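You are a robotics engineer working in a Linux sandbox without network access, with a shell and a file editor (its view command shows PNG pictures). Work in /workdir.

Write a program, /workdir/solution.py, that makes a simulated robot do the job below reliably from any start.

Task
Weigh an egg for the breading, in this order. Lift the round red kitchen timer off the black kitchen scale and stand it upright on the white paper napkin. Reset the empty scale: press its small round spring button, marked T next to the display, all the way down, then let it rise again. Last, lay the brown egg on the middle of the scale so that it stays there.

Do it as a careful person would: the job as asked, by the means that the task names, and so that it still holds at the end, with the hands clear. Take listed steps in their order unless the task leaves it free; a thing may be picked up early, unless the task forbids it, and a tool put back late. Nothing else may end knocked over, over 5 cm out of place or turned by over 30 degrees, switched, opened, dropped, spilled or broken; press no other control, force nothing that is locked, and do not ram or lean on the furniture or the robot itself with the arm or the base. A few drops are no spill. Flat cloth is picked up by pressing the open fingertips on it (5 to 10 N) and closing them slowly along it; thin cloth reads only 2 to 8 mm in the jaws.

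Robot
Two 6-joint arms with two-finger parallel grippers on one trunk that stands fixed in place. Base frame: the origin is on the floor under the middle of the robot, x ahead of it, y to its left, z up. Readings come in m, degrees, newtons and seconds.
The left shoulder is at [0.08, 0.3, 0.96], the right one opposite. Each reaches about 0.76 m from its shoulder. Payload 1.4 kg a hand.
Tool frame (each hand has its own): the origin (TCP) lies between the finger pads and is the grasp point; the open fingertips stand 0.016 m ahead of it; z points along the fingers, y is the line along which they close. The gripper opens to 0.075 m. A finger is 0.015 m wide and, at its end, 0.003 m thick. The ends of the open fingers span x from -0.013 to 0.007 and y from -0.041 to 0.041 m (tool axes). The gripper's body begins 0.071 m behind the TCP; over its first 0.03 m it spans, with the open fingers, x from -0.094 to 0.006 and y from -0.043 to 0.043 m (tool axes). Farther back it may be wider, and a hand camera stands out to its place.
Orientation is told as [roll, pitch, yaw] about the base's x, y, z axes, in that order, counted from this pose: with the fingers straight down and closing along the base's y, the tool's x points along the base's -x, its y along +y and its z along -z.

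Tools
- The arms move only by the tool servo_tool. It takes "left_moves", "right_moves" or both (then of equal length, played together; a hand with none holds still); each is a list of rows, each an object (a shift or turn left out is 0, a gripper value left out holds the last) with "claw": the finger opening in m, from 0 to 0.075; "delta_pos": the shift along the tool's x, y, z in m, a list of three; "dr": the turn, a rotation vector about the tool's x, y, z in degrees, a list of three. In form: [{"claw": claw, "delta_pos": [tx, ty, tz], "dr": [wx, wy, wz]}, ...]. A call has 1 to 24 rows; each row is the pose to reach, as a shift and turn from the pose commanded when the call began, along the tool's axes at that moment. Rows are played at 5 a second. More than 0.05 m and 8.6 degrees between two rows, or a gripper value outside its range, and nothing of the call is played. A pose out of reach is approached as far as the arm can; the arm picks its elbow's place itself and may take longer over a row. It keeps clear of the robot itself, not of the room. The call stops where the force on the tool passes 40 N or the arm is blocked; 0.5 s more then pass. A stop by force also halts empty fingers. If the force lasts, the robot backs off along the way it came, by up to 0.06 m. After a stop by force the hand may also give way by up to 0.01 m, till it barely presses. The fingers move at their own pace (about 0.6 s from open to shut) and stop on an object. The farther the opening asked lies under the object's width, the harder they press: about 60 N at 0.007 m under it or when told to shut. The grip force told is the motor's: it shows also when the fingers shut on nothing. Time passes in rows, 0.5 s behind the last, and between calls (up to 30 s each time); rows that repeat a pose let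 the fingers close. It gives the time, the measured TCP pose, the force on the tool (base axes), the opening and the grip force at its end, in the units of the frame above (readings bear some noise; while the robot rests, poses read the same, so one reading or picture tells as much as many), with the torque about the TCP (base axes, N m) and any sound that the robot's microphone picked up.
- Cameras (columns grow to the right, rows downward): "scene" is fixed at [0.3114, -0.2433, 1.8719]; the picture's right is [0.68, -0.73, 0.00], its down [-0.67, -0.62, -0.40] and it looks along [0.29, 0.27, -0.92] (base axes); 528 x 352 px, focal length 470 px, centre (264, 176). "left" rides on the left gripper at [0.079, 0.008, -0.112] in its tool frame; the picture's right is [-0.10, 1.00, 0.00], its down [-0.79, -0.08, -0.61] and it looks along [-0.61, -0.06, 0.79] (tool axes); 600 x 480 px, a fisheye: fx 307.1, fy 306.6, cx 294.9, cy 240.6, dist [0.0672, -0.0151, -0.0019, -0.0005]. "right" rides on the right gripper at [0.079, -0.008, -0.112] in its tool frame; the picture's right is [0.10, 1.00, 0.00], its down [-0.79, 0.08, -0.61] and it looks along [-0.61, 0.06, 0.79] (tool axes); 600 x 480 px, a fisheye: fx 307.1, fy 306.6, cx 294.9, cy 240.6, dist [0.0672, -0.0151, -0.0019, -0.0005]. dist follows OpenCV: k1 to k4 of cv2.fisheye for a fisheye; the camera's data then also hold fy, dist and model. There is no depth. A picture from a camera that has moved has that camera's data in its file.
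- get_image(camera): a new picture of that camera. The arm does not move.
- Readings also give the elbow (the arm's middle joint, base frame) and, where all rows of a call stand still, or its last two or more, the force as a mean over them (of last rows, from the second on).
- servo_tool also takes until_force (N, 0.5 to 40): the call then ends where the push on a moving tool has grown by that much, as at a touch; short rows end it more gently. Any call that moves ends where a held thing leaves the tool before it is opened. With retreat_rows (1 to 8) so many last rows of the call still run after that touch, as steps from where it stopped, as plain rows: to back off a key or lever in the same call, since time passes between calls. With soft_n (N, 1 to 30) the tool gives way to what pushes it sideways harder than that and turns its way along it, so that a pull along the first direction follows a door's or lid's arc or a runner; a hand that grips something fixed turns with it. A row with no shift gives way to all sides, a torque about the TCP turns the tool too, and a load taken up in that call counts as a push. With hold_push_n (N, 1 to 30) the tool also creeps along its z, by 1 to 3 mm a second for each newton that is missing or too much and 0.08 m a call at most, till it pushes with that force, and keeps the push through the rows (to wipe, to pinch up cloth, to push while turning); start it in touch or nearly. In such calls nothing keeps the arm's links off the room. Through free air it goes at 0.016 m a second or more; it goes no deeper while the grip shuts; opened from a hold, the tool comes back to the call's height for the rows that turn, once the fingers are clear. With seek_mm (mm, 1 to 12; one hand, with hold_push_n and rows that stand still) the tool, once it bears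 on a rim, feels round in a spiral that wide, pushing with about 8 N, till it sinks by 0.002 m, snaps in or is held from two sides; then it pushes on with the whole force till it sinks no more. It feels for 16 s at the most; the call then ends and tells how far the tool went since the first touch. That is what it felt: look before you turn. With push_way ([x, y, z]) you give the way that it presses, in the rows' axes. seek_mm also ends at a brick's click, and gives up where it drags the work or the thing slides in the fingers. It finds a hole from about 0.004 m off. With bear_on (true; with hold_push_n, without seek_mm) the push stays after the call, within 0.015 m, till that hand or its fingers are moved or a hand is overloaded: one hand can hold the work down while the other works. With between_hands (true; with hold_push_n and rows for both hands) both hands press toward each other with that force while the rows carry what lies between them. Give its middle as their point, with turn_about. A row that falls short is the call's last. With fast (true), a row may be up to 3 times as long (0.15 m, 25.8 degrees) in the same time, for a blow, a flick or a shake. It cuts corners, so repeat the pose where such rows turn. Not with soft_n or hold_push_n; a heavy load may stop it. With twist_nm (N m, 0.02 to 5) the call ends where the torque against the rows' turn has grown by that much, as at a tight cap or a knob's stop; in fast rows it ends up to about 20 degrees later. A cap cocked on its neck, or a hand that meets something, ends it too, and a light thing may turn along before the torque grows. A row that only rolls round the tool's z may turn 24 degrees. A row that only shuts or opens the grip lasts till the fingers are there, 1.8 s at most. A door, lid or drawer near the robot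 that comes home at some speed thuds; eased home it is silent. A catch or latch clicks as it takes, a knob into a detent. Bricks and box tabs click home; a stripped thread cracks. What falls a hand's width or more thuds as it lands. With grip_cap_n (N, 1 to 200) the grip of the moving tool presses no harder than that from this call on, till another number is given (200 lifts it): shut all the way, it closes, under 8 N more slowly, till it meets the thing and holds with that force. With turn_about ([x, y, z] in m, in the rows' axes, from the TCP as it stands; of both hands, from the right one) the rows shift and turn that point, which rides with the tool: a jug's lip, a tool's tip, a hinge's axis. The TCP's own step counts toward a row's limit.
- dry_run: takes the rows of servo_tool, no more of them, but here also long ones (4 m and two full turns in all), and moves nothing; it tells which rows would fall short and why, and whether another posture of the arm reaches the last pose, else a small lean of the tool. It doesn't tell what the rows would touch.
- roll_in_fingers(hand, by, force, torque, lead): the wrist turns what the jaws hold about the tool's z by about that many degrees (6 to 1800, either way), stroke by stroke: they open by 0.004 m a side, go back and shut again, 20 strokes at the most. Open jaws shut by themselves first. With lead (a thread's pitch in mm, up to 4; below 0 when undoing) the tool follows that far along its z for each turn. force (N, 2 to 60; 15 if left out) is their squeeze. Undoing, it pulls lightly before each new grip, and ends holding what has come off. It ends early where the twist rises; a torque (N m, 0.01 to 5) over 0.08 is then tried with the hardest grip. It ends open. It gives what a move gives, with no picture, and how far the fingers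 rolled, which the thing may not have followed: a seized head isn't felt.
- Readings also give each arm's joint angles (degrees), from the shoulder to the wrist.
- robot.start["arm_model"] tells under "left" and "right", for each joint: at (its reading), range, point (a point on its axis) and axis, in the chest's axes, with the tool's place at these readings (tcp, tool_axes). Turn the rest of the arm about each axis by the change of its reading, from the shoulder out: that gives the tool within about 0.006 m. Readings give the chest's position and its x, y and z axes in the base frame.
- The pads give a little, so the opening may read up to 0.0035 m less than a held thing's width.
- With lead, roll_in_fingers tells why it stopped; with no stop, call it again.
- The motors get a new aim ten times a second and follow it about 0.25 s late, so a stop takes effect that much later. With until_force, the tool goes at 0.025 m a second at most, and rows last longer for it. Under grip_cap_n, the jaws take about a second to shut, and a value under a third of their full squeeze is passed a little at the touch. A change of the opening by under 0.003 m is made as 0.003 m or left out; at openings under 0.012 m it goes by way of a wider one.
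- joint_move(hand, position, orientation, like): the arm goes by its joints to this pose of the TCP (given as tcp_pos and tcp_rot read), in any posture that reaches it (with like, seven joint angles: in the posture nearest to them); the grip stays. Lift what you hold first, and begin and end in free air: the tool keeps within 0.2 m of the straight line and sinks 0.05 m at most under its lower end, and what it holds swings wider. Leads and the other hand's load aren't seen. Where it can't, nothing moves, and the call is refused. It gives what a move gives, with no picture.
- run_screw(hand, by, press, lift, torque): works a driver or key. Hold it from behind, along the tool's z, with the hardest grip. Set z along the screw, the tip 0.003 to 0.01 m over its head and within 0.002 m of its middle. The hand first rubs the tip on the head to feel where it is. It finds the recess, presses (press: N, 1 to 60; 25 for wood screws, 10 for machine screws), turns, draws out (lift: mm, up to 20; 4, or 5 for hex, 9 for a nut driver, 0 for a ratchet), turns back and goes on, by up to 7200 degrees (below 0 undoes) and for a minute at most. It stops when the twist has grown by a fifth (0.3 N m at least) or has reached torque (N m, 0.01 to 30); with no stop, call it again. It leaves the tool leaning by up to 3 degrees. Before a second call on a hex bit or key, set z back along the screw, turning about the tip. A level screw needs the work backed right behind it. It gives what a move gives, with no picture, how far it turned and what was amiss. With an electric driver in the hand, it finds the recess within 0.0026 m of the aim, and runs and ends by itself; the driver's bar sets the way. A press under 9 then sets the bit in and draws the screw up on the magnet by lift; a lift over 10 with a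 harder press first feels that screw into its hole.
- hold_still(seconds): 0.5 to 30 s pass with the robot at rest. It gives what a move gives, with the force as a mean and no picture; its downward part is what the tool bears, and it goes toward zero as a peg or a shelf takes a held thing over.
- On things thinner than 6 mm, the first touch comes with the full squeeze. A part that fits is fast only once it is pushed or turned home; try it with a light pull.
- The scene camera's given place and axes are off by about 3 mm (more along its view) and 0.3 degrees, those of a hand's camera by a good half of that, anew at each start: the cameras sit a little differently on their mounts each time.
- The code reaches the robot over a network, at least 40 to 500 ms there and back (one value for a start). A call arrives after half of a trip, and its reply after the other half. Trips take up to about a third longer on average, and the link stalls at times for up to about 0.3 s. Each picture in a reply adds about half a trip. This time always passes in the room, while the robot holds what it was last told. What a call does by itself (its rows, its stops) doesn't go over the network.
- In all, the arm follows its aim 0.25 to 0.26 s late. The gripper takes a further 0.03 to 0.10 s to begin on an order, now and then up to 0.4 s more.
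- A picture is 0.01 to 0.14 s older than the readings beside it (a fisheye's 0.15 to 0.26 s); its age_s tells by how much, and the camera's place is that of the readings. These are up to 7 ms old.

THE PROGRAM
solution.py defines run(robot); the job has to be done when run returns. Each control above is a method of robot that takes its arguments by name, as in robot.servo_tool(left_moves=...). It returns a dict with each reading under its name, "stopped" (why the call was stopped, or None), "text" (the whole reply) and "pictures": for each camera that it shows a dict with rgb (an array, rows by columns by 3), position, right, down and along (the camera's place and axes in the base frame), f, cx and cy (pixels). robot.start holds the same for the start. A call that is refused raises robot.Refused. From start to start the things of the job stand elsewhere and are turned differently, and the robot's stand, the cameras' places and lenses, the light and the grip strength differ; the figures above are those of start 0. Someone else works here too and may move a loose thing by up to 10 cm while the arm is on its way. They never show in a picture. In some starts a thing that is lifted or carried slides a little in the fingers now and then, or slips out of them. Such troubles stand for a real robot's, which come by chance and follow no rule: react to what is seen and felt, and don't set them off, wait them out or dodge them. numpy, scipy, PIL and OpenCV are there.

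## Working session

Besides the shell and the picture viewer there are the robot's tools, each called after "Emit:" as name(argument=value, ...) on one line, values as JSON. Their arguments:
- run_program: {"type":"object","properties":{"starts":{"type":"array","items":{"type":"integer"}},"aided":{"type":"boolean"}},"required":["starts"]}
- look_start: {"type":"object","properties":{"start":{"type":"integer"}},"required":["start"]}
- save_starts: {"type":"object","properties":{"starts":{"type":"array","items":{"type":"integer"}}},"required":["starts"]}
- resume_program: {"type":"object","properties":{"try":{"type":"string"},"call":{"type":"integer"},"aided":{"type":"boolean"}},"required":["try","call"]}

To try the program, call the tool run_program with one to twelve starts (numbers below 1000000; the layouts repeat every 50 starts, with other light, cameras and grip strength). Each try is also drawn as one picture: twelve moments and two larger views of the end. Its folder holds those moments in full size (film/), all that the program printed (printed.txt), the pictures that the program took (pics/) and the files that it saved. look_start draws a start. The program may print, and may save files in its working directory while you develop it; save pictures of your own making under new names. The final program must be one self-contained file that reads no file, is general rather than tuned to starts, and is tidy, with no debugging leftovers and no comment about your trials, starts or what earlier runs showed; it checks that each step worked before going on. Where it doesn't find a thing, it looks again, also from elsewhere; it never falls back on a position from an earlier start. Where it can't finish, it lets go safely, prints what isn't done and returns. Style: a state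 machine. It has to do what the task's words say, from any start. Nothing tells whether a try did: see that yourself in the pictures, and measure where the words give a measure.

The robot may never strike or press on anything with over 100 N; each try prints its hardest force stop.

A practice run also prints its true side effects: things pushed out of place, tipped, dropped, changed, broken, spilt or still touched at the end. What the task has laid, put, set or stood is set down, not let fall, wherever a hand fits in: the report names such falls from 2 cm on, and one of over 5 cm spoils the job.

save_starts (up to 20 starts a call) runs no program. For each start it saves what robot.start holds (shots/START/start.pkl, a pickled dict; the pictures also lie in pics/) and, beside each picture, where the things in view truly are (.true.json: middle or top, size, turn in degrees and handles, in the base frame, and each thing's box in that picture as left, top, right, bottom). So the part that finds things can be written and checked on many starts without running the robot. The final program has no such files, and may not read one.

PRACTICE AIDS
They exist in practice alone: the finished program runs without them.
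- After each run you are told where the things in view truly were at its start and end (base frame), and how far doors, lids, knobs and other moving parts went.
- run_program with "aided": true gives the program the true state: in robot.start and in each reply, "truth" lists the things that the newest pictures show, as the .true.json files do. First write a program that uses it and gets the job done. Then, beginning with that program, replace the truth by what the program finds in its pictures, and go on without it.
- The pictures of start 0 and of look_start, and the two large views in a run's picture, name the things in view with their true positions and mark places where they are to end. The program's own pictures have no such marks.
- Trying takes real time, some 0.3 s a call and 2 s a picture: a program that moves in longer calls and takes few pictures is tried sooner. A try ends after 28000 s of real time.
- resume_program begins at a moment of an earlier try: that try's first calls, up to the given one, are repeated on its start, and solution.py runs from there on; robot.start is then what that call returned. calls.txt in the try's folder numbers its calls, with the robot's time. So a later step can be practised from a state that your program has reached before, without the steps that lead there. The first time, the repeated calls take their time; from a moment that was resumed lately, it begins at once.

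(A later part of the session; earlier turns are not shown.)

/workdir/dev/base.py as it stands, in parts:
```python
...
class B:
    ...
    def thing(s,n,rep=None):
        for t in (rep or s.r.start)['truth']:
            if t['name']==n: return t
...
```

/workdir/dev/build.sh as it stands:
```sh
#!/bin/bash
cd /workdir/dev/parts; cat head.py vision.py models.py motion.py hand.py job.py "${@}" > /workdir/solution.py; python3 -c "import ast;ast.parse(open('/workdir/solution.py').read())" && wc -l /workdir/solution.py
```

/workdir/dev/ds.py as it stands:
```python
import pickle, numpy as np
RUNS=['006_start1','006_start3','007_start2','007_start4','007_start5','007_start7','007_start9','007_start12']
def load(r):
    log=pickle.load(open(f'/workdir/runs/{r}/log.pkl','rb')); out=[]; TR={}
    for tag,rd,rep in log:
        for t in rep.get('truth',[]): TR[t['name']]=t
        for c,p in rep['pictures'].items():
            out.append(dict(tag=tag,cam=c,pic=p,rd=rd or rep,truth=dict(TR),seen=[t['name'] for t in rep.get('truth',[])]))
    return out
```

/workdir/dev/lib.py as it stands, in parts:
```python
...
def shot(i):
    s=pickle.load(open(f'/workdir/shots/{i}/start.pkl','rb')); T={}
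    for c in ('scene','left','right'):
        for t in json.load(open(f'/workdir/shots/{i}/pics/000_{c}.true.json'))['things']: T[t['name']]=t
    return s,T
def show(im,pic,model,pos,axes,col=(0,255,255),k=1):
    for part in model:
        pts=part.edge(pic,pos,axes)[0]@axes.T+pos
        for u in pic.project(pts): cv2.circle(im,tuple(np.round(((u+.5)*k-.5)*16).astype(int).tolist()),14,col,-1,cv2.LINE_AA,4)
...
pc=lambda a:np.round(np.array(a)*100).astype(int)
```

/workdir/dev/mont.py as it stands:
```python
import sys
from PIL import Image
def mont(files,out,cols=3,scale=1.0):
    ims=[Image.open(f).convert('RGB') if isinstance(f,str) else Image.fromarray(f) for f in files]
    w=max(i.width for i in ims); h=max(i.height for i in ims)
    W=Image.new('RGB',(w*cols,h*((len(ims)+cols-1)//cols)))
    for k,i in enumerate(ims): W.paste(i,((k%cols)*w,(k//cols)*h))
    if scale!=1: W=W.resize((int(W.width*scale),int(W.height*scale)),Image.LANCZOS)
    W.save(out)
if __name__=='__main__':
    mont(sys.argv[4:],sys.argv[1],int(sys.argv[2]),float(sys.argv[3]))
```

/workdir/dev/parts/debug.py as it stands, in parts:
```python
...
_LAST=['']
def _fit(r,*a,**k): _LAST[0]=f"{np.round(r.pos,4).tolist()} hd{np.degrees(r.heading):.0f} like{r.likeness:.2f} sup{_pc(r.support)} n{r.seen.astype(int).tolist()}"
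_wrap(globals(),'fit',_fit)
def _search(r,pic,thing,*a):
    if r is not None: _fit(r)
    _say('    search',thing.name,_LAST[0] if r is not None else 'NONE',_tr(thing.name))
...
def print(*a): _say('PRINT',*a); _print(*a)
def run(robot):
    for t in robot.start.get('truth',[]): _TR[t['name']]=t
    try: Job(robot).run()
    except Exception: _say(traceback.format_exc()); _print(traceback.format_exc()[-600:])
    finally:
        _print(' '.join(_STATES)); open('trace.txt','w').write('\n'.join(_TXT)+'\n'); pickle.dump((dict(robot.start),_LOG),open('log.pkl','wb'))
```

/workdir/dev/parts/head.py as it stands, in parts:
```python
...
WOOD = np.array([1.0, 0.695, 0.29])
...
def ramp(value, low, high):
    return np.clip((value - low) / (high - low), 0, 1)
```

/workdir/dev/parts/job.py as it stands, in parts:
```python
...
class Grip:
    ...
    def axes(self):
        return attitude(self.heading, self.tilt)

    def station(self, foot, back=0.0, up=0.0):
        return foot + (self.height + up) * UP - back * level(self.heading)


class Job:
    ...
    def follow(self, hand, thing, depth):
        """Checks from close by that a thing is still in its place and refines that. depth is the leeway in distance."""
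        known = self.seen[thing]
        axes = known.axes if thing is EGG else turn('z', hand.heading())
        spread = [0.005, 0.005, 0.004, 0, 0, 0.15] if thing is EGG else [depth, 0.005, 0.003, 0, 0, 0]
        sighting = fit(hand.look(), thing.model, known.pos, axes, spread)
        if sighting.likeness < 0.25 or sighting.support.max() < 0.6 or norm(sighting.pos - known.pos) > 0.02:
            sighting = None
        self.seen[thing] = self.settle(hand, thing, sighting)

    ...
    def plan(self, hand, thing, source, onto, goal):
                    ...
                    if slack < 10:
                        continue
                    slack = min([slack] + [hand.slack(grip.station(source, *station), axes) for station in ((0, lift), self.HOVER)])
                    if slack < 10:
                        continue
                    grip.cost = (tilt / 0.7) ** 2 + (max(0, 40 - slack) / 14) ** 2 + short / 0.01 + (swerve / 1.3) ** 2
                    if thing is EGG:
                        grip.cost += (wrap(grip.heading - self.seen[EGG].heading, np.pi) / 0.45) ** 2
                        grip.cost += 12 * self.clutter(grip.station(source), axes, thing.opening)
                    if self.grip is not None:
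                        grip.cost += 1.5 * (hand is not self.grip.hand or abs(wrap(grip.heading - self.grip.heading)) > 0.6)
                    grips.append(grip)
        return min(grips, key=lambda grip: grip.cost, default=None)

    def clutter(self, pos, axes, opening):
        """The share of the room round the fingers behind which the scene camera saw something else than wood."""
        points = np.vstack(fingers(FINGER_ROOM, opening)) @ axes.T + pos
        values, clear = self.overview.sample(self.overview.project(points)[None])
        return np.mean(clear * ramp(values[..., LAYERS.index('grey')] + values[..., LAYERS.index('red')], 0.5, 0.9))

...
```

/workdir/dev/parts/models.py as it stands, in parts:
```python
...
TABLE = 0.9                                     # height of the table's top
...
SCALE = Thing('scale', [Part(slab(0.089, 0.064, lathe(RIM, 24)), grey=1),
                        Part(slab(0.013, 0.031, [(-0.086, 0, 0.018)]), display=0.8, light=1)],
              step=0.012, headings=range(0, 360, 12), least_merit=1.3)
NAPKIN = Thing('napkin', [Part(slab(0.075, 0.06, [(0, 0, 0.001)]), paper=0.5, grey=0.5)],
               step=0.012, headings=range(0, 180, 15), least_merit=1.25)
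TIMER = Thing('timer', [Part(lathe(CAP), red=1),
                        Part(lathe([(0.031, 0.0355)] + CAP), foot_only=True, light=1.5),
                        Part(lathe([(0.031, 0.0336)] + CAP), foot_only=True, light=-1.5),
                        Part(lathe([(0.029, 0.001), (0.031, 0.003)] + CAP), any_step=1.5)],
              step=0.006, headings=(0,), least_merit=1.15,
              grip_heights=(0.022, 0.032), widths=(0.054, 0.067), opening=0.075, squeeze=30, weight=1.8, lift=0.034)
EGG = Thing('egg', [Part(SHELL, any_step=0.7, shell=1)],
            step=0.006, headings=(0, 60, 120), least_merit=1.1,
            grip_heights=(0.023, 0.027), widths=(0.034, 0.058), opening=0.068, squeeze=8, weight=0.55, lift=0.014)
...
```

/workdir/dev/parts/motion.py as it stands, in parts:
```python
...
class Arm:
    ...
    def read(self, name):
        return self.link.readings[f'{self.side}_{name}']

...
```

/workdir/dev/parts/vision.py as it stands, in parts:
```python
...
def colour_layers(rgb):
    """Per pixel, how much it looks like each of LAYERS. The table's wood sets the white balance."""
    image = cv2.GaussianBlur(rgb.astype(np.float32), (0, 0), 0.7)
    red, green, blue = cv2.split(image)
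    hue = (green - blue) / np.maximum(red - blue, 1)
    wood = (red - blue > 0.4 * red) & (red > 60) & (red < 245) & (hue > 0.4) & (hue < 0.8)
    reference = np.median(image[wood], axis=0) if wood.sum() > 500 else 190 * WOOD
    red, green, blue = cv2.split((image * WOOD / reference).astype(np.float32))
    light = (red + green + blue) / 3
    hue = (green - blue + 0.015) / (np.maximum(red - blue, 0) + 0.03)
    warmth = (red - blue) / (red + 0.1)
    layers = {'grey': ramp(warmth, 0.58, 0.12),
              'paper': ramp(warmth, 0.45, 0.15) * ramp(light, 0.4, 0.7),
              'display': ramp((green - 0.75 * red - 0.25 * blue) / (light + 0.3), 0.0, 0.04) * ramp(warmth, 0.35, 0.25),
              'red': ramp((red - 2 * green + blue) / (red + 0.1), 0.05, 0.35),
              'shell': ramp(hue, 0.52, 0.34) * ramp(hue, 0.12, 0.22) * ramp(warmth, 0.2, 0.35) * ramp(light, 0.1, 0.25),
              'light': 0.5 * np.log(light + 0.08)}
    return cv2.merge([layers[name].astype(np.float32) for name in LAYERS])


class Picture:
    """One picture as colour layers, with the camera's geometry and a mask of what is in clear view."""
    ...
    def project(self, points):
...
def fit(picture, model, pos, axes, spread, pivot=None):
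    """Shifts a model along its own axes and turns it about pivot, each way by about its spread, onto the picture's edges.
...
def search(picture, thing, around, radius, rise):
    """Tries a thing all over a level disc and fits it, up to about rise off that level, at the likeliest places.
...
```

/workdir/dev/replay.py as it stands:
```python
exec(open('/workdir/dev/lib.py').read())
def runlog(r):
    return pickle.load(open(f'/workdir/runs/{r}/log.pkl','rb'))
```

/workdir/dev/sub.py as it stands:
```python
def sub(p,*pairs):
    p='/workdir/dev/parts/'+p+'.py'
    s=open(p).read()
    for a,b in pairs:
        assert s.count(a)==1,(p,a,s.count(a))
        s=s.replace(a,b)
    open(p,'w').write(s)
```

```bash
cd /workdir; python3 dev/mont.py pics/a2.png 3 0.8 runs/012_start2/pics/{108,112,114}_right.png runs/012_start52/pics/$(ls runs/012_start52/pics | grep right.png | tail -1) runs/012_start7/pics/$(ls runs/012_start7/pics | grep right.png | sed -n 8p) runs/012_start7/pics/$(ls runs/012_start7/pics | grep right.png | sed -n 9p); grep -n -B3 -A14 "STATE put" runs/012_start7/trace.txt | cut -c1-200 | head -24
```

```text
25-  #16 t27.1 go right [0.616, 0.049, 0.947] err[-0.1, 1.8, 1.9] bend36 tilt59 hd32 op0.075 
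26-    follow [0.6153, 0.0508, 0.9195] hd32 like0.30 sup[69, 57, 69, 40] n[62, 28, 27, 98] timer@[0.61, 0.05, 0.935] y-90.0 t0
27-    seize 0.0602 [26.0, -0.5, 14.3] timer@[0.61, 0.05, 0.935] y-90.0 t0
28:STATE put 28.6
29-  #19 t30.2 go right [0.616, 0.052, 0.964] err[0.9, 0.4, -1.2] bend29 tilt58 hd32 op0.0602 timer@[0.61, 0.051, 0.95] y-90.0 t1
30-    load [27.4, 0.3, 12.4] [0.6137, 0.0507, 0.9327] [0.6163, 0.0506, 0.9086] hd32 like-0.24 sup[44, 0, 0, 34] n[39, 30, 30, 90] timer@[0.61, 0.051, 0.95] y-90.0 t1
31-  #21 t34.3 go right [0.573, -0.17, 0.964] err[0.4, -0.2, -1.7] bend85 tilt58 hd15 op0.0607 timer@[0.571, -0.17, 0.924] y-100.0 t2
32-    load [48.0, 1.8, 31.8] [0.5741, -0.1688, 0.9046] [0.574, -0.1688, 0.9046] hd15 like0.65 sup[81, 93, 93, 27] n[41, 29, 29, 92] timer@[0.571, -0.17, 0.924] y-100.0 t2
33-    search napkin [0.5667, -0.1725, 0.8979] hd123 like0.31 sup[100] n[108] napkin@[0.568, -0.172, 0.901] yNone tNone
34-  #23 push err[0.2, -0.9, -0.0] z0.9578 F[6.4, 2.6, -0.2] timer@[0.563, -0.175, 0.925] y-100.0 t2
35-  #24 push err[0.7, -0.1, 1.4] z0.9562 F[-4.4, -0.9, -0.6] timer@[0.564, -0.174, 0.924] y-100.0 t2
36-  #25 push err[-0.0, 1.9, 1.8] z0.9536 F[0.0, 1.3, 1.0] timer@[0.564, -0.174, 0.921] y-100.0 t2
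37-  #26 push err[-0.0, -0.3, 2.6] z0.9514 F[-3.2, 0.6, -0.5] timer@[0.563, -0.174, 0.919] y-100.0 t2
38-  #27 push err[0.9, 1.5, 5.3] z0.9511 F[-3.0, -1.0, 0.6] timer@[0.565, -0.174, 0.919] y-100.0 t1
39-  #31 t44.6 go right [0.523, -0.185, 0.983] err[1.1, -0.7, 1.9] bend97 tilt58 hd15 op0.0747 
40-STATE survey 44.6
41-  #32 t46.2 go right [0.481, -0.197, 1.03] err[1.7, -0.3, 0.8] bend99 tilt58 hd15 op0.0747 
42-  #33 t50.1 go right [0.244, -0.484, 1.05] err[-0.7, 1.0, 4.5] bend76 tilt15 hd-45 op0.0747 
--
80-  #59 t90.5 go left [0.6, 0.208, 0.923] err[-1.2, 0.1, 0.8] bend64 tilt46 hd-40 op0.068 
81-    follow [0.5985, 0.2052, 0.9002] hd-39 like0.78 sup[85] n[61] egg@[0.604, 0.202, 0.921] y-32.0 t0
82-    seize 0.0416 [16.7, -2.7, 16.9] egg@[0.609, 0.201, 0.92] y-30.0 t15
83:STATE put 93.3
84-  #62 t94.8 go left [0.6, 0.208, 0.94] err[0.5, 0.1, -1.9] bend61 tilt46 hd-39 op0.0416 egg@[0.61, 0.201, 0.933] y-30.0 t15
```

View /workdir/pics/a2.png

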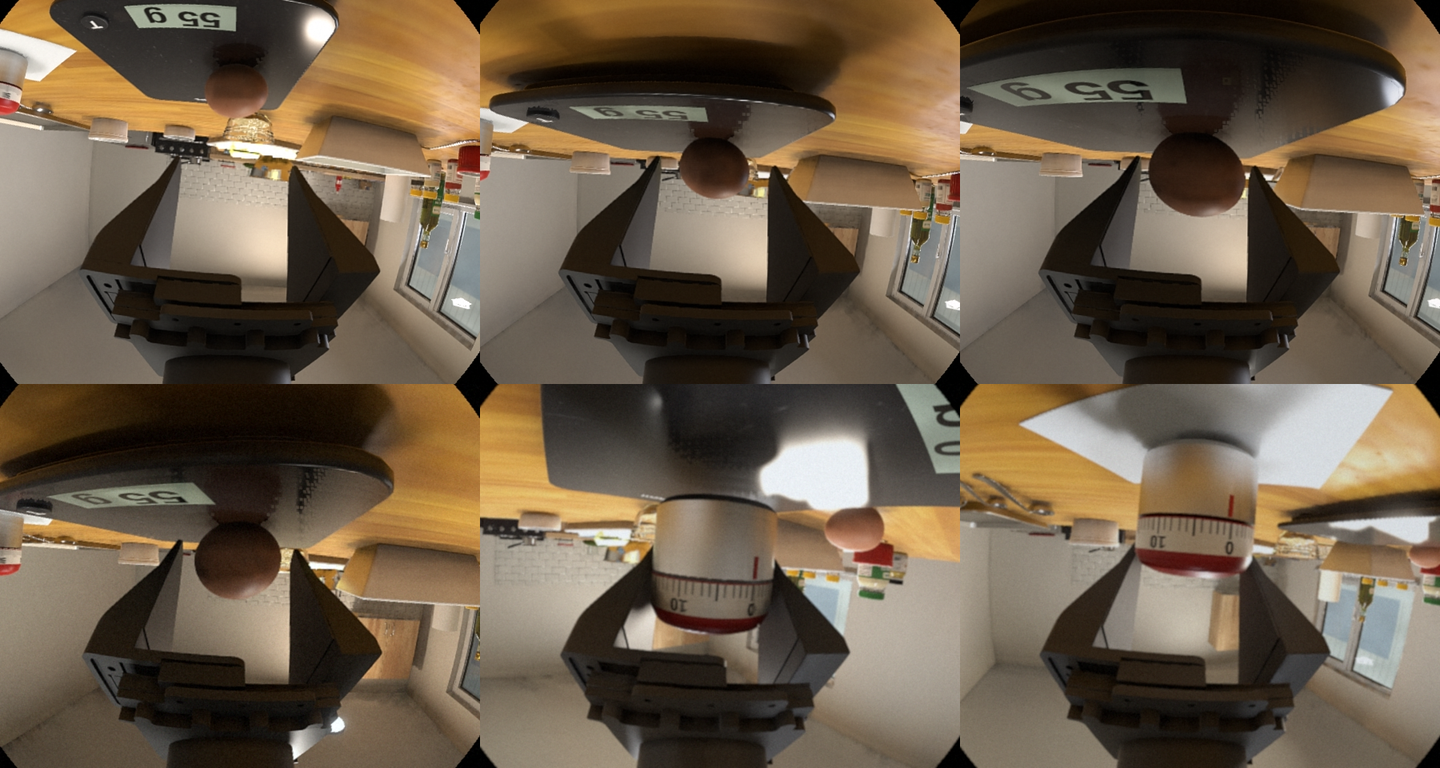

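```bash
cd /workdir; cat > dev/t13.py <<'EOF'
exec(open('/workdir/dev/replay.py').read())
from PIL import Image
import glob
def raw(rgb):
    image = cv2.GaussianBlur(rgb.astype(np.float32), (0, 0), 0.7)
    red, green, blue = cv2.split(image)
    hue = (green - blue) / np.maximum(red - blue, 1)
    wood = (red - blue > 0.4 * red) & (red > 60) & (red < 245) & (hue > 0.4) & (hue < 0.8)
    reference = np.median(image[wood], axis=0) if wood.sum() > 500 else 190 * WOOD
    red, green, blue = cv2.split((image * WOOD / reference).astype(np.float32))
    return reference,np.dstack([(red+green+blue)/3,(green - blue + 0.015) / (np.maximum(red - blue, 0) + 0.03),(red - blue) / (red + 0.1)])
ims=[]
for f in ['runs/012_start2/pics/108_right.png','runs/012_start2/pics/114_right.png',sorted(glob.glob('runs/012_start52/pics/*right.png'))[-1]]:
    rgb=np.array(Image.open(f).convert('RGB')); ref,v=raw(rgb); L=colour_layers(rgb)
    print(ref)
    c={'108':(295,112),'114':(297,218)}.get(f[-13:-10],(297,222))
    for d in ((0,0),(-30,0),(30,0),(0,-30),(0,30)):
        k=0.5 if '108' in f else 1
        x,y=int(c[0]+k*d[0]),int(c[1]+k*d[1]); print(d,rgb[y,x],pc(v[y-2:y+3,x-2:x+3].mean((0,1))),pc(L[y-2:y+3,x-2:x+3].mean((0,1))))
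    ims.append((np.dstack([L[...,4]]*3)*255).astype(np.uint8))
mont(ims,'pics/a3.png',3,0.7)
EOF
python3 dev/t13.py
```

```text
[183.3 132.5  70.3]
(0, 0) [76 48 32] [26 44 55] [  5   0   0   7  43 -54]
(-30, 0) [73 46 32] [25 43 55] [  7   0   0  10  48 -55]
(30, 0) [82 50 32] [28 43 58] [  0   0   0  12  48 -52]
(0, -30) [58 36 20] [19 43 56] [  5   0   0  11  30 -65]
(0, 30) [118  76  53] [42 43 57] [  2   0   0  12  51 -35]
[145.4 110.6  69.7]
(0, 0) [52 31 19] [21 43 62] [  0   0   0  17  37 -62]
(-30, 0) [49 30 18] [20 43 61] [  0   0   0  14  32 -64]
(30, 0) [55 31 17] [21 41 65] [  0   0   0  25  46 -61]
(0, -30) [29 16  8] [11 42 55] [  7   0   0  17   3 -83]
(0, 30) [51 28 15] [22 42 63] [  0   0   0  20  43 -61]
[149.4 106.7  54.6]
(0, 0) [57 35 21] [24 43 57] [  3   0   0  12  45 -58]
(-30, 0) [53 32 19] [21 42 55] [  7   0   0  16  41 -62]
(30, 0) [60 35 22] [24 43 57] [  3   0   0  11  46 -57]
(0, -30) [34 21 12] [12 43 51] [ 14   0   0  14   8 -79]
(0, 30) [88 58 42] [40 44 52] [ 14   0   0   7  46 -36]
```

```bash
cd /workdir; cat > dev/t14.py <<'EOF'
exec(open('/workdir/dev/replay.py').read())
import glob
G=np.array([(x,y,TABLE) for x in np.arange(.4,.9,.008) for y in np.arange(-.6,.6,.008)])
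def refs(pic,rgb):
    image = cv2.GaussianBlur(rgb.astype(np.float32), (0, 0), 0.7)
    def med(px):
        red,green,blue=px.T; hue = (green - blue) / np.maximum(red - blue, 1)
        wood = (red - blue > 0.4 * red) & (red > 60) & (red < 245) & (hue > 0.4) & (hue < 0.8)
        return np.median(px[wood],axis=0),wood.sum()
    u=pic.project(G).astype(np.float32)
    return image,med(image.reshape(-1,3)),med(cv2.remap(image,u[None],None,cv2.INTER_LINEAR)[0])
for d in sorted(glob.glob('/workdir/runs/01[0-2]_*')):
    st,log=runlog(d.split('/')[-1]); rows=[]
    for c,a,r,T in log:
        if c!='get_image' or a['camera']=='scene' or 'egg' not in T: continue
        sh=r['pictures'][a['camera']]; pic=Picture(sh); e=np.array(T['egg']['centre'])
        if norm(e-pic.origin)>0.24 or (e-pic.origin)@pic.axes[:,2]<0.85*norm(e-pic.origin): continue
        im,(r0,n0),(r1,n1)=refs(pic,sh['rgb'])
        u=pic.project(e); x,y=np.round(u).astype(int)
        # the most egg-like patch near by
        best=None
        for dx in range(-24,25,8):
            for dy in range(-24,25,8):
                p=im[y+dy-4:y+dy+5,x+dx-4:x+dx+5].reshape(-1,3).mean(0)
                if p[0]-p[2]>0.3*p[0]:
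                    h=(p[1]-p[2])/(p[0]-p[2])+0.002*np.hypot(dx,dy)
                    if best is None or h<best[0]: best=(h,p)
        if best is None: continue
        o=[]
        for ref in r0,r1:
            R,Gc,B=best[1]*WOOD/ref; o+=[(Gc-B+.015)/(R-B+.03),(R+Gc+B)/3]
        rows.append(o+[n1/100])
    rows=np.array(rows); print(d[-11:],len(rows),'old hue',pc(rows[:,0].min()),pc(rows[:,0].max()),'new hue',pc(rows[:,2].min()),pc(rows[:,2].max()),'light',pc(rows[:,1].min()),pc(rows[:,3].min()),'n',pc(rows[:,4].min()))
EOF
python3 dev/t14.py
```

```text
/010_start0 9 old hue 37 44 new hue 38 43 light 28 35 n 777
/010_start1 8 old hue 37 42 new hue 38 42 light 34 33 n 2106
011_start12 16 old hue 36 41 new hue 38 43 light 22 19 n 1257
011_start18 8 old hue 35 41 new hue 34 41 light 7 6 n 1027
/011_start2 32 old hue 27 45 new hue 34 46 light 8 6 n 1779
/011_start3 6 old hue 39 41 new hue 40 43 light 26 26 n 2146
/011_start6 10 old hue 37 44 new hue 40 47 light 28 27 n 1331
/011_start9 8 old hue 35 41 new hue 38 45 light 33 37 n 1510
012_start10 8 old hue 15 44 new hue 17 49 light 25 28 n 1113
012_start11 8 old hue 35 41 new hue 37 42 light 27 26 n 2221
012_start13 8 old hue 38 41 new hue 39 43 light 30 27 n 3121
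012_start14 8 old hue 37 42 new hue 41 47 light 24 23 n 1027
012_start15 9 old hue 36 41 new hue 37 42 light 44 40 n 1656
012_start16 6 old hue 37 40 new hue 40 47 light 35 33 n 2209
/012_start2 30 old hue 34 43 new hue 34 42 light 3 3 n 887
/012_start4 9 old hue 38 42 new hue 40 44 light 40 35 n 2669
/012_start5 10 old hue 35 42 new hue 36 42 light 27 24 n 1062
012_start52 30 old hue 34 47 new hue 33 43 light 4 3 n 1235
/012_start7 9 old hue 36 41 new hue 38 40 light 29 27 n 2163
/012_start8 8 old hue 38 42 new hue 39 43 light 44 41 n 1276
```

```bash
cd /workdir; cat dev/t8.py; python3 - <<'EOF'
exec(open('dev/sub.py').read())
sub('vision',
("'shell': ramp(hue, 0.52, 0.34) * ramp(hue, 0.12, 0.22) * ramp(warmth, 0.2, 0.35) * ramp(light, 0.1, 0.25)","'shell': ramp(hue, 0.53, 0.4) * ramp(hue, 0.12, 0.22) * ramp(warmth, 0.2, 0.35) * ramp(light, 0.06, 0.18)"))
sub('job',
("if sighting.likeness < 0.25 or","if sighting.likeness < 0.1 or"),
("                        grip.cost += 12 * self.clutter(grip.station(source), axes, thing.opening)\n","                        grip.cost += 12 * (source[2] == TABLE) * self.clutter(grip.station(source), axes, thing.opening)\n"))
sub('debug',
("def _search(r,pic,thing,*a):\n","_VIS=[]\ndef _rec(kind,pic,name,args,r): _VIS.append((kind,len(_LOG)-1,pic.origin.copy(),pic.axes.copy(),np.packbits(pic.clear>0.5),name,args,None if r is None else (r.pos.copy(),r.axes.copy(),r.support,r.likeness)))\ndef _search(r,pic,thing,*a):\n    _rec('search',pic,thing.name,a,r)\n"),
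("def _fit(r,*a,**k): _LAST[0]=","def _fit(r,*a,**k):\n    import sys; who=sys._getframe(2).f_code.co_name\n    if a and who in('follow','watch_load','<listcomp>','locate'): _rec(who,a[0],[t.name for t in (SCALE,NAPKIN,TIMER,EGG) if t.model is a[1]][0],([np.array(x) for x in a[2:]],k),r)\n    _LAST[0]="),
("pickle.dump((dict(robot.start),_LOG),open('log.pkl','wb'))","pickle.dump((dict(robot.start),_LOG),open('log.pkl','wb')); pickle.dump(_VIS,open('vis.pkl','wb'))"))
EOF
python3 dev/t8.py 2>&1 | cut -c1-230 | tail -22
```

```text
exec(open('/workdir/dev/lib.py').read())
class Rb: 
    class Refused(Exception): pass
for i in range(20):
    s,T=shot(i); rb=Rb(); rb.start=s; j=Job(rb); pic=Picture(s['pictures']['scene']); j.overview=pic; j.views=lambda: iter([(pic,0.)])
    t=time.time(); ok=j.find([SCALE,NAPKIN,TIMER,EGG]); line=f'{i:2d} {ok} {time.time()-t:.1f}s'
    for th,n in ((SCALE,'kitchen scale'),(NAPKIN,'paper napkin'),(TIMER,'kitchen timer'),(EGG,'egg')):
        a=j.seen[th]; line+=f" | {(a.pos-T[n]['centre'])[:2]*1e3} {a.merit:.2f}"
    for h in j.hands: h.parked=True
    t=time.time()
    for th in (TIMER,EGG):
        g=j.choose_grip(th); line+=f" || {g.hand.side} c{g.cost:.1f} hd{np.degrees(g.heading):.0f} t{np.degrees(g.tilt):.0f} h{g.height:.3f} {g.goal[:2]*1e3}"
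    print(line,'mis %.0f'%wrap(np.degrees(g.heading)-T['egg']['yaw'],180),'%.1fs'%(time.time()-t))
 0 True 2.1s | [-2.3 -0. ] 1.80 | [0.2 1.2] 2.00 | [-2.3  1.3] 1.97 | [-6.1  1. ] 1.91 || right c1.6 hd29 t50 h0.022 [0. 0.] || left c2.0 hd52 t48 h0.023 [16.  0.] mis -8 0.1s
 1 True 1.9s | [-0.9  4.6] 1.75 | [2.2 4.7] 2.00 | [0.7 3. ] 1.98 | [-1.7  2.5] 1.88 || right c1.6 hd29 t50 h0.022 [0. 0.] || left c1.8 hd-32 t48 h0.023 [16.  0.] mis -5 0.1s
 2 True 1.8s | [ 0.9 -1.7] 1.78 | [ 3.  -0.2] 2.00 | [ 1.3 -0.9] 1.97 | [ 0.9 -1.1] 1.93 || right c2.0 hd22 t56 h0.024 [0. 0.] || left c1.9 hd13 t54 h0.023 [-19.  35.] mis -5 0.9s
 3 True 1.8s | [1.8 2.9] 1.78 | [3.1 3.2] 1.99 | [3.7 0.1] 1.95 | [ 1.6 -0.2] 1.93 || right c1.1 hd31 t42 h0.022 [0. 0.] || left c3.7 hd40 t40 h0.023 [16.  0.] mis -15 0.2s
 4 True 1.8s | [-9.   7.6] 1.83 | [-7.6  9.7] 2.00 | [-7.7  8.8] 1.89 | [-7.7 10.2] 1.84 || right c1.3 hd36 t46 h0.022 [0. 0.] || left c0.7 hd-3 t32 h0.023 [16.  0.] mis 1 0.1s
 5 True 1.6s | [-3.9  0.1] 1.79 | [-2.6  2.8] 1.95 | [1.9 2.8] 1.26 | [-5.2  2. ] 1.85 || right c1.4 hd35 t46 h0.022 [0. 0.] || left c0.9 hd-13 t34 h0.023 [16.  0.] mis 20 0.1s
 6 True 1.6s | [1.8 2.1] 1.79 | [2.6 2.5] 1.99 | [3.2 0.4] 1.87 | [ 2.4 -1.1] 1.81 || right c1.6 hd29 t50 h0.022 [0. 0.] || left c3.4 hd-70 t50 h0.023 [16.  0.] mis 20 0.2s
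 7 True 1.8s | [ 0.7 -1.6] 1.83 | [1.  0.8] 2.00 | [1.  2.8] 1.88 | [ 1.8 -1.6] 1.86 || right c2.0 hd33 t56 h0.024 [0. 0.] || left c1.4 hd-30 t44 h0.023 [16.  0.] mis 2 0.1s
 8 True 1.7s | [-7.4 -4.9] 1.82 | [-4.6 -1.6] 1.98 | [-7.1 -1.8] 1.93 | [-8.1 -5.3] 1.88 || right c1.8 hd33 t54 h0.022 [0. 0.] || left c1.3 hd25 t44 h0.023 [16.  0.] mis -17 0.1s
 9 True 1.7s | [-1.4 -1.2] 1.79 | [1.5 1.1] 1.99 | [2.8 2.5] 1.47 | [-4.2  0.1] 1.88 || left c1.4 hd-21 t48 h0.022 [0. 0.] || left c0.6 hd12 t30 h0.023 [16.  0.] mis -8 0.1s
10 True 1.8s | [ 0.5 -2.5] 1.83 | [ 2.3 -1.6] 2.00 | [ 0.9 -1.5] 1.94 | [-0.2 -1.4] 1.91 || right c1.6 hd28 t50 h0.022 [0. 0.] || left c2.0 hd49 t50 h0.023 [16.  0.] mis 1 0.1s
11 True 1.9s | [3.9 3.9] 1.82 | [4.8 6.7] 2.00 | [1.6 3.6] 1.97 | [2.4 1. ] 1.91 || right c1.4 hd35 t46 h0.022 [0. 0.] || left c2.4 hd52 t36 h0.023 [16.  0.] mis -30 0.2s
12 True 1.7s | [-0.8  4.9] 1.77 | [0.6 7.2] 1.96 | [3.  4.2] 1.60 | [-1.9  4.8] 1.84 || right c1.6 hd29 t50 h0.022 [0. 0.] || left c3.7 hd55 t48 h0.023 [16.  0.] mis -31 0.2s
13 True 1.7s | [-6.1  1.7] 1.77 | [-3.5  3. ] 1.97 | [-1.1  2.4] 1.39 | [-7.1  0.4] 1.81 || left c1.3 hd-22 t46 h0.022 [0. 0.] || left c0.8 hd-23 t30 h0.023 [16.  0.] mis 19 0.1s
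14 True 1.8s | [-5.2  4.3] 1.84 | [-2.6  5.9] 1.98 | [-3.7  7.5] 1.91 | [-6.1  5.1] 1.88 || right c1.6 hd29 t50 h0.022 [0. 0.] || left c1.5 hd3 t48 h0.023 [16.  0.] mis 3 0.1s
15 True 1.8s | [ 6.9 -1.4] 1.75 | [ 8.9 -2.3] 1.96 | [12.   0.6] 1.50 | [10.8  0. ] 1.80 || right c1.5 hd34 t48 h0.022 [0. 0.] || left c1.4 hd52 t38 h0.023 [16.  0.] mis -9 0.1s
16 True 1.8s | [4.3 3. ] 1.71 | [6.6 3. ] 1.98 | [5.8 0.3] 1.91 | [2.7 0.4] 1.82 || right c1.4 hd35 t48 h0.022 [0. 0.] || left c1.5 hd46 t36 h0.023 [16.  0.] mis -16 0.2s
17 True 1.7s | [ 1.9 -1.4] 1.71 | [3.7 0.2] 1.98 | [ 4.9 -0.6] 1.72 | [ 4.1 -1.3] 1.81 || left c1.4 hd-22 t48 h0.022 [0. 0.] || left c0.6 hd-4 t30 h0.023 [16.  0.] mis 6 0.1s
18 True 1.9s | [-2.4  4. ] 1.82 | [-1.1  7.8] 2.00 | [-3.9  7.3] 1.91 | [-1.2  6.2] 1.90 || left c1.3 hd-21 t46 h0.022 [0. 0.] || right c1.8 hd77 t52 h0.023 [16.  0.] mis -13 0.2s
19 True 1.8s | [ 4.8 -5.7] 1.76 | [ 6.4 -2.7] 1.99 | [ 4.9 -2.7] 1.81 | [ 4.3 -7.5] 1.79 || right c1.4 hd35 t46 h0.022 [0. 0.] || left c2.1 hd53 t36 h0.023 [16.  0.] mis -28 0.2s
```

```bash
cd /workdir; cat > dev/t15.py <<'EOF'
exec(open('/workdir/dev/lib.py').read())
ims=[]
for i in (5,9,13,15,12,0):
    s,T=shot(i); pic=Picture(s['pictures']['scene']); c=np.array(T['kitchen timer']['centre'])*[1,1,0]+[0,0,.918]
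    f=search(pic,TIMER,c,0.04,0.0); print(i,f.pos-c,pc(f.support),f.seen,f.likeness)
    for m in (TIMER.model[:1],TIMER.model[:3],TIMER.model[::3]):
        g=fit(pic,m,c,np.eye(3),[.006,.006,0,0,0,0]); print('   ',(g.pos-c)*1e3,pc(g.support),round(g.likeness,2))
    k=8; im=cv2.resize(s['pictures']['scene']['rgb'],None,fx=k,fy=k,interpolation=cv2.INTER_CUBIC); show(im,pic,TIMER.model[:1],f.pos,f.axes,k=k);show(im,pic,TIMER.model[1:3],f.pos,f.axes,(0,255,0),k=k)
    u=(pic.project(c+[0,0,.05])*k).astype(int); ims.append(im[u[1]-200:u[1]+200,u[0]-200:u[0]+200])
mont(ims,'pics/a4.png',3,0.8)
EOF
python3 dev/t15.py
```

```text
5 [0. 0. 0.] [ 67 100   0 100] [24. 12. 12. 24.] 0.592055968940258
    [ 3.7 -0.1  0. ] [62] 0.58
    [ 3.7 -0.1  0. ] [62 92  0] 0.58
    [1.9 2.5 0. ] [ 67 100] 0.59
9 [0. 0. 0.] [ 75 100   0 100] [24. 12. 12. 24.] 0.7140513509511948
    [5.2 1.4 0. ] [71] 0.67
    [5.1 1.2 0. ] [ 71 100   0] 0.68
    [2.9 2.4 0. ] [ 75 100] 0.72
13 [-0.  0.  0.] [ 71 100   0 100] [24. 13. 12. 24.] 0.6428079754114151
    [1.  1.3 0. ] [71] 0.62
    [-0.   3.1  0. ] [ 71 100   0] 0.63
    [-0.9  2.4  0. ] [ 71 100] 0.64
15 [ 0. -0.  0.] [ 96 100   0 100] [24. 12. 12. 24.] 0.6290246099233627
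    [ 3.1 -6.6  0. ] [71] 0.58
    [ 3.1 -6.6  0. ] [ 71 100   0] 0.59
    [11.5  1.2  0. ] [ 83 100] 0.63
12 [ 0. -0.  0.] [ 79 100   0 100] [24. 12. 11. 24.] 0.6230891346931458
    [-0.7 -2.5  0. ] [71] 0.6
    [-0.3 -2.3  0. ] [ 71 100   0] 0.6
    [ 0.1 -0.3  0. ] [ 79 100] 0.62
0 [-0.  0.  0.] [100  73  18  75] [24. 11. 11. 24.] 0.9714070558547974
    [-2.2  1.7  0. ] [100] 0.97
    [-2.3  1.2  0. ] [100  82   9] 0.97
    [-1.5  2.2  0. ] [100  75] 0.97
```

View /workdir/pics/a4.png

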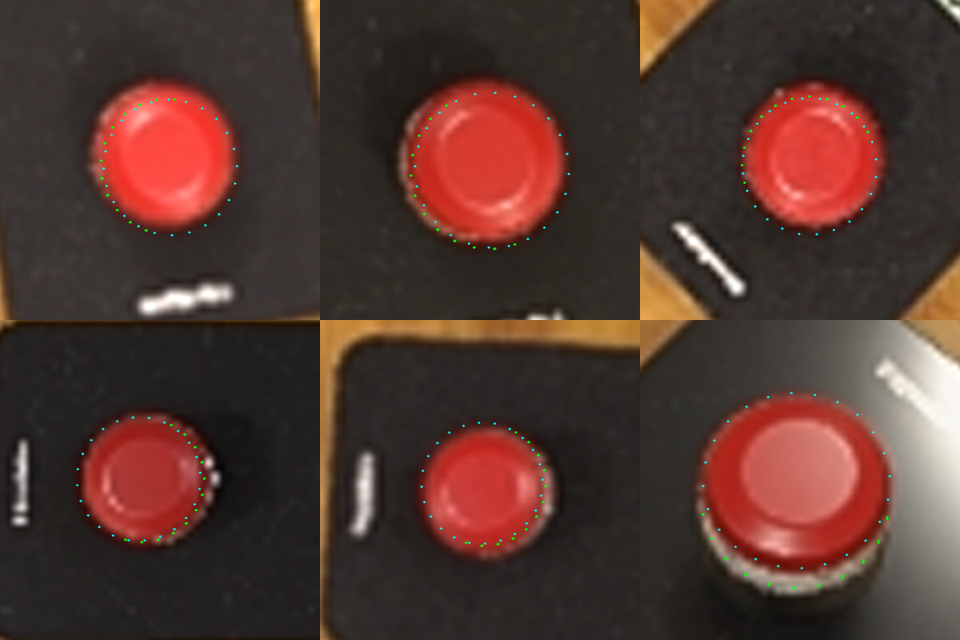

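```bash
cd /workdir; python3 - <<'EOF'
exec(open('dev/sub.py').read())
sub('vision',
("ramp((red - 2 * green + blue) / (red + 0.1), 0.05, 0.35)","ramp((red - 2 * green + blue) / (cv2.dilate(red, np.ones((5, 5))) + 0.1), 0.05, 0.4)"))
EOF
python3 dev/t8.py 2>&1 | cut -d'|' -f1,2,4 | tail -22
```

```text
 0 True 1.9s | [-2.3 -0. ] 1.80 | [-2.1  1.3] 1.97 
 1 True 1.8s | [-0.9  4.6] 1.75 | [0.4 3.1] 1.97 
 2 True 1.7s | [ 0.9 -1.7] 1.78 | [ 0.7 -0.5] 1.98 
 3 True 1.8s | [1.8 2.9] 1.78 | [2.7 0.7] 1.96 
 4 True 1.7s | [-9.   7.6] 1.83 | [-8.3  9.6] 1.96 
 5 True 1.7s | [-3.9  0.1] 1.79 | [-3.8  1.5] 1.88 
 6 True 1.7s | [1.8 2.1] 1.79 | [ 3.2 -0.4] 1.95 
 7 True 1.8s | [ 0.7 -1.6] 1.83 | [0.6 0.1] 1.96 
 8 True 1.7s | [-7.4 -4.9] 1.82 | [-7.6 -3.4] 1.97 
 9 True 1.8s | [-1.4 -1.2] 1.79 | [-0.9  0.8] 1.95 
10 True 1.8s | [ 0.5 -2.5] 1.83 | [ 1.8 -1.7] 1.97 
11 True 1.8s | [3.9 3.9] 1.82 | [1.6 2.9] 1.93 
12 True 1.6s | [-0.8  4.9] 1.77 | [-0.3  3.6] 1.88 
13 True 1.7s | [-6.1  1.7] 1.77 | [-5.5  0.6] 1.91 
14 True 2.0s | [-5.2  4.3] 1.84 | [-5.2  5.6] 1.97 
15 True 1.8s | [ 6.9 -1.4] 1.75 | [ 9.1 -2.6] 1.89 
16 True 1.7s | [4.3 3. ] 1.71 | [5.2 2.4] 1.92 
17 True 1.6s | [ 1.9 -1.4] 1.71 | [ 2.8 -1.1] 1.92 
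18 True 1.7s | [-2.4  4. ] 1.82 | [-2.1  5.9] 1.98 
19 True 1.6s | [ 4.8 -5.7] 1.76 | [ 4.7 -4.8] 1.95 
```

```bash
cd /workdir; cat > dev/t16.py <<'EOF'
exec(open('/workdir/dev/lib.py').read())
for th in (SCALE,NAPKIN,TIMER,EGG): th.least_merit=0
for i in range(20):
    s,T=shot(i); line=f'{i:2d}'
    for th,n,r in ((SCALE,'kitchen scale',.15),(NAPKIN,'paper napkin',.11),(TIMER,'kitchen timer',.05),(EGG,'egg',.04)):
        sh=dict(s['pictures']['scene']); pic=Picture(sh); c=np.array(T[n]['centre']); u=pic.project(c); rad=norm(pic.project(c+r*pic.axes[:,0])-u)
        rgb=sh['rgb'].copy(); wood=np.median(rgb[150:200].reshape(-1,3),0); wood=rgb[tuple(np.round(pic.project(np.array(T['kitchen scale']['centre'])+[-.14,.1,0])).astype(int)[::-1].clip(0,350))]
        cv2.circle(rgb,tuple(u.astype(int).tolist()),int(rad),wood.tolist(),-1); sh['rgb']=rgb
        f=search(Picture(sh),th,np.array([.55,0,TABLE]),.55,0.)
        line+=f" | {th.name} {f.merit:.2f} {pc(f.pos[:2]-T['kitchen scale']['centre'][:2])}"
    print(line)
EOF
python3 dev/t16.py; dev/build.sh debug.py
```

```text
 0 | scale 0.70 [ -2 -18] | napkin 1.15 [21 35] | timer 0.97 [ 7 44] | egg 1.25 [  9 -52]
 1 | scale 0.66 [ -2 -17] | napkin 0.98 [-25  46] | timer 1.02 [ 6 45] | egg 1.46 [  9 -52]
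 2 | scale 0.69 [ -2 -18] | napkin 1.16 [21 34] | timer 0.93 [ 8 43] | egg 1.08 [-24  53]
 3 | scale 1.06 [55  8] | napkin 1.40 [ 46 -32] | timer 1.01 [ 8 44] | egg 1.36 [  8 -52]
 4 | scale 0.99 [54  9] | napkin 1.27 [ 45 -32] | timer 0.97 [ 8 44] | egg 1.09 [11 45]
 5 | scale 1.11 [20 27] | napkin 1.14 [19 33] | timer 0.75 [ 9 44] | egg 1.33 [  8 -52]
 6 | scale 0.64 [ -3 -26] | napkin 1.18 [-28 -48] | timer 0.87 [ 7 45] | egg 1.25 [  8 -49]
 7 | scale 0.67 [ -6 -21] | napkin 1.45 [51  9] | timer 0.86 [10 43] | egg 1.35 [-24  17]
 8 | scale 0.79 [ -3 -27] | napkin 1.07 [ 45 -30] | timer 1.02 [ 8 42] | egg 1.06 [10 43]
 9 | scale 0.67 [ -2 -18] | napkin 1.12 [19 33] | timer 0.70 [10 44] | egg 1.29 [  9 -52]
10 | scale 0.72 [ -2 -18] | napkin 1.19 [21 34] | timer 0.92 [ 9 43] | egg 1.18 [-24  12]
11 | scale 0.69 [ -2 -17] | napkin 1.12 [22 33] | timer 0.98 [ 8 44] | egg 1.30 [  9 -52]
12 | scale 0.65 [ -2 -17] | napkin 1.16 [ 44 -31] | timer 0.53 [  7 -51] | egg 1.46 [  8 -49]
13 | scale 0.78 [ -2 -18] | napkin 1.16 [ 43 -34] | timer 0.51 [-6 24] | egg 1.22 [  8 -52]
14 | scale 0.72 [ -3 -26] | napkin 1.17 [20 35] | timer 0.98 [ 8 43] | egg 1.01 [-25  50]
15 | scale 0.68 [ -1 -18] | napkin 1.18 [ 47 -33] | timer 0.53 [  8 -53] | egg 1.29 [  9 -50]
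16 | scale 0.88 [56  8] | napkin 1.29 [ 46 -33] | timer 0.80 [ 7 45] | egg 1.33 [  9 -52]
17 | scale 0.92 [55  8] | napkin 1.19 [ 46 -32] | timer 0.74 [10 44] | egg 1.29 [  9 -52]
18 | scale 0.67 [ -2 -17] | napkin 1.44 [51  8] | timer 0.89 [10 43] | egg 1.03 [-13  10]
19 | scale 0.67 [ -1 -18] | napkin 1.16 [20 32] | timer 0.79 [10 43] | egg 1.43 [-32  34]
1048 /workdir/solution.py
```

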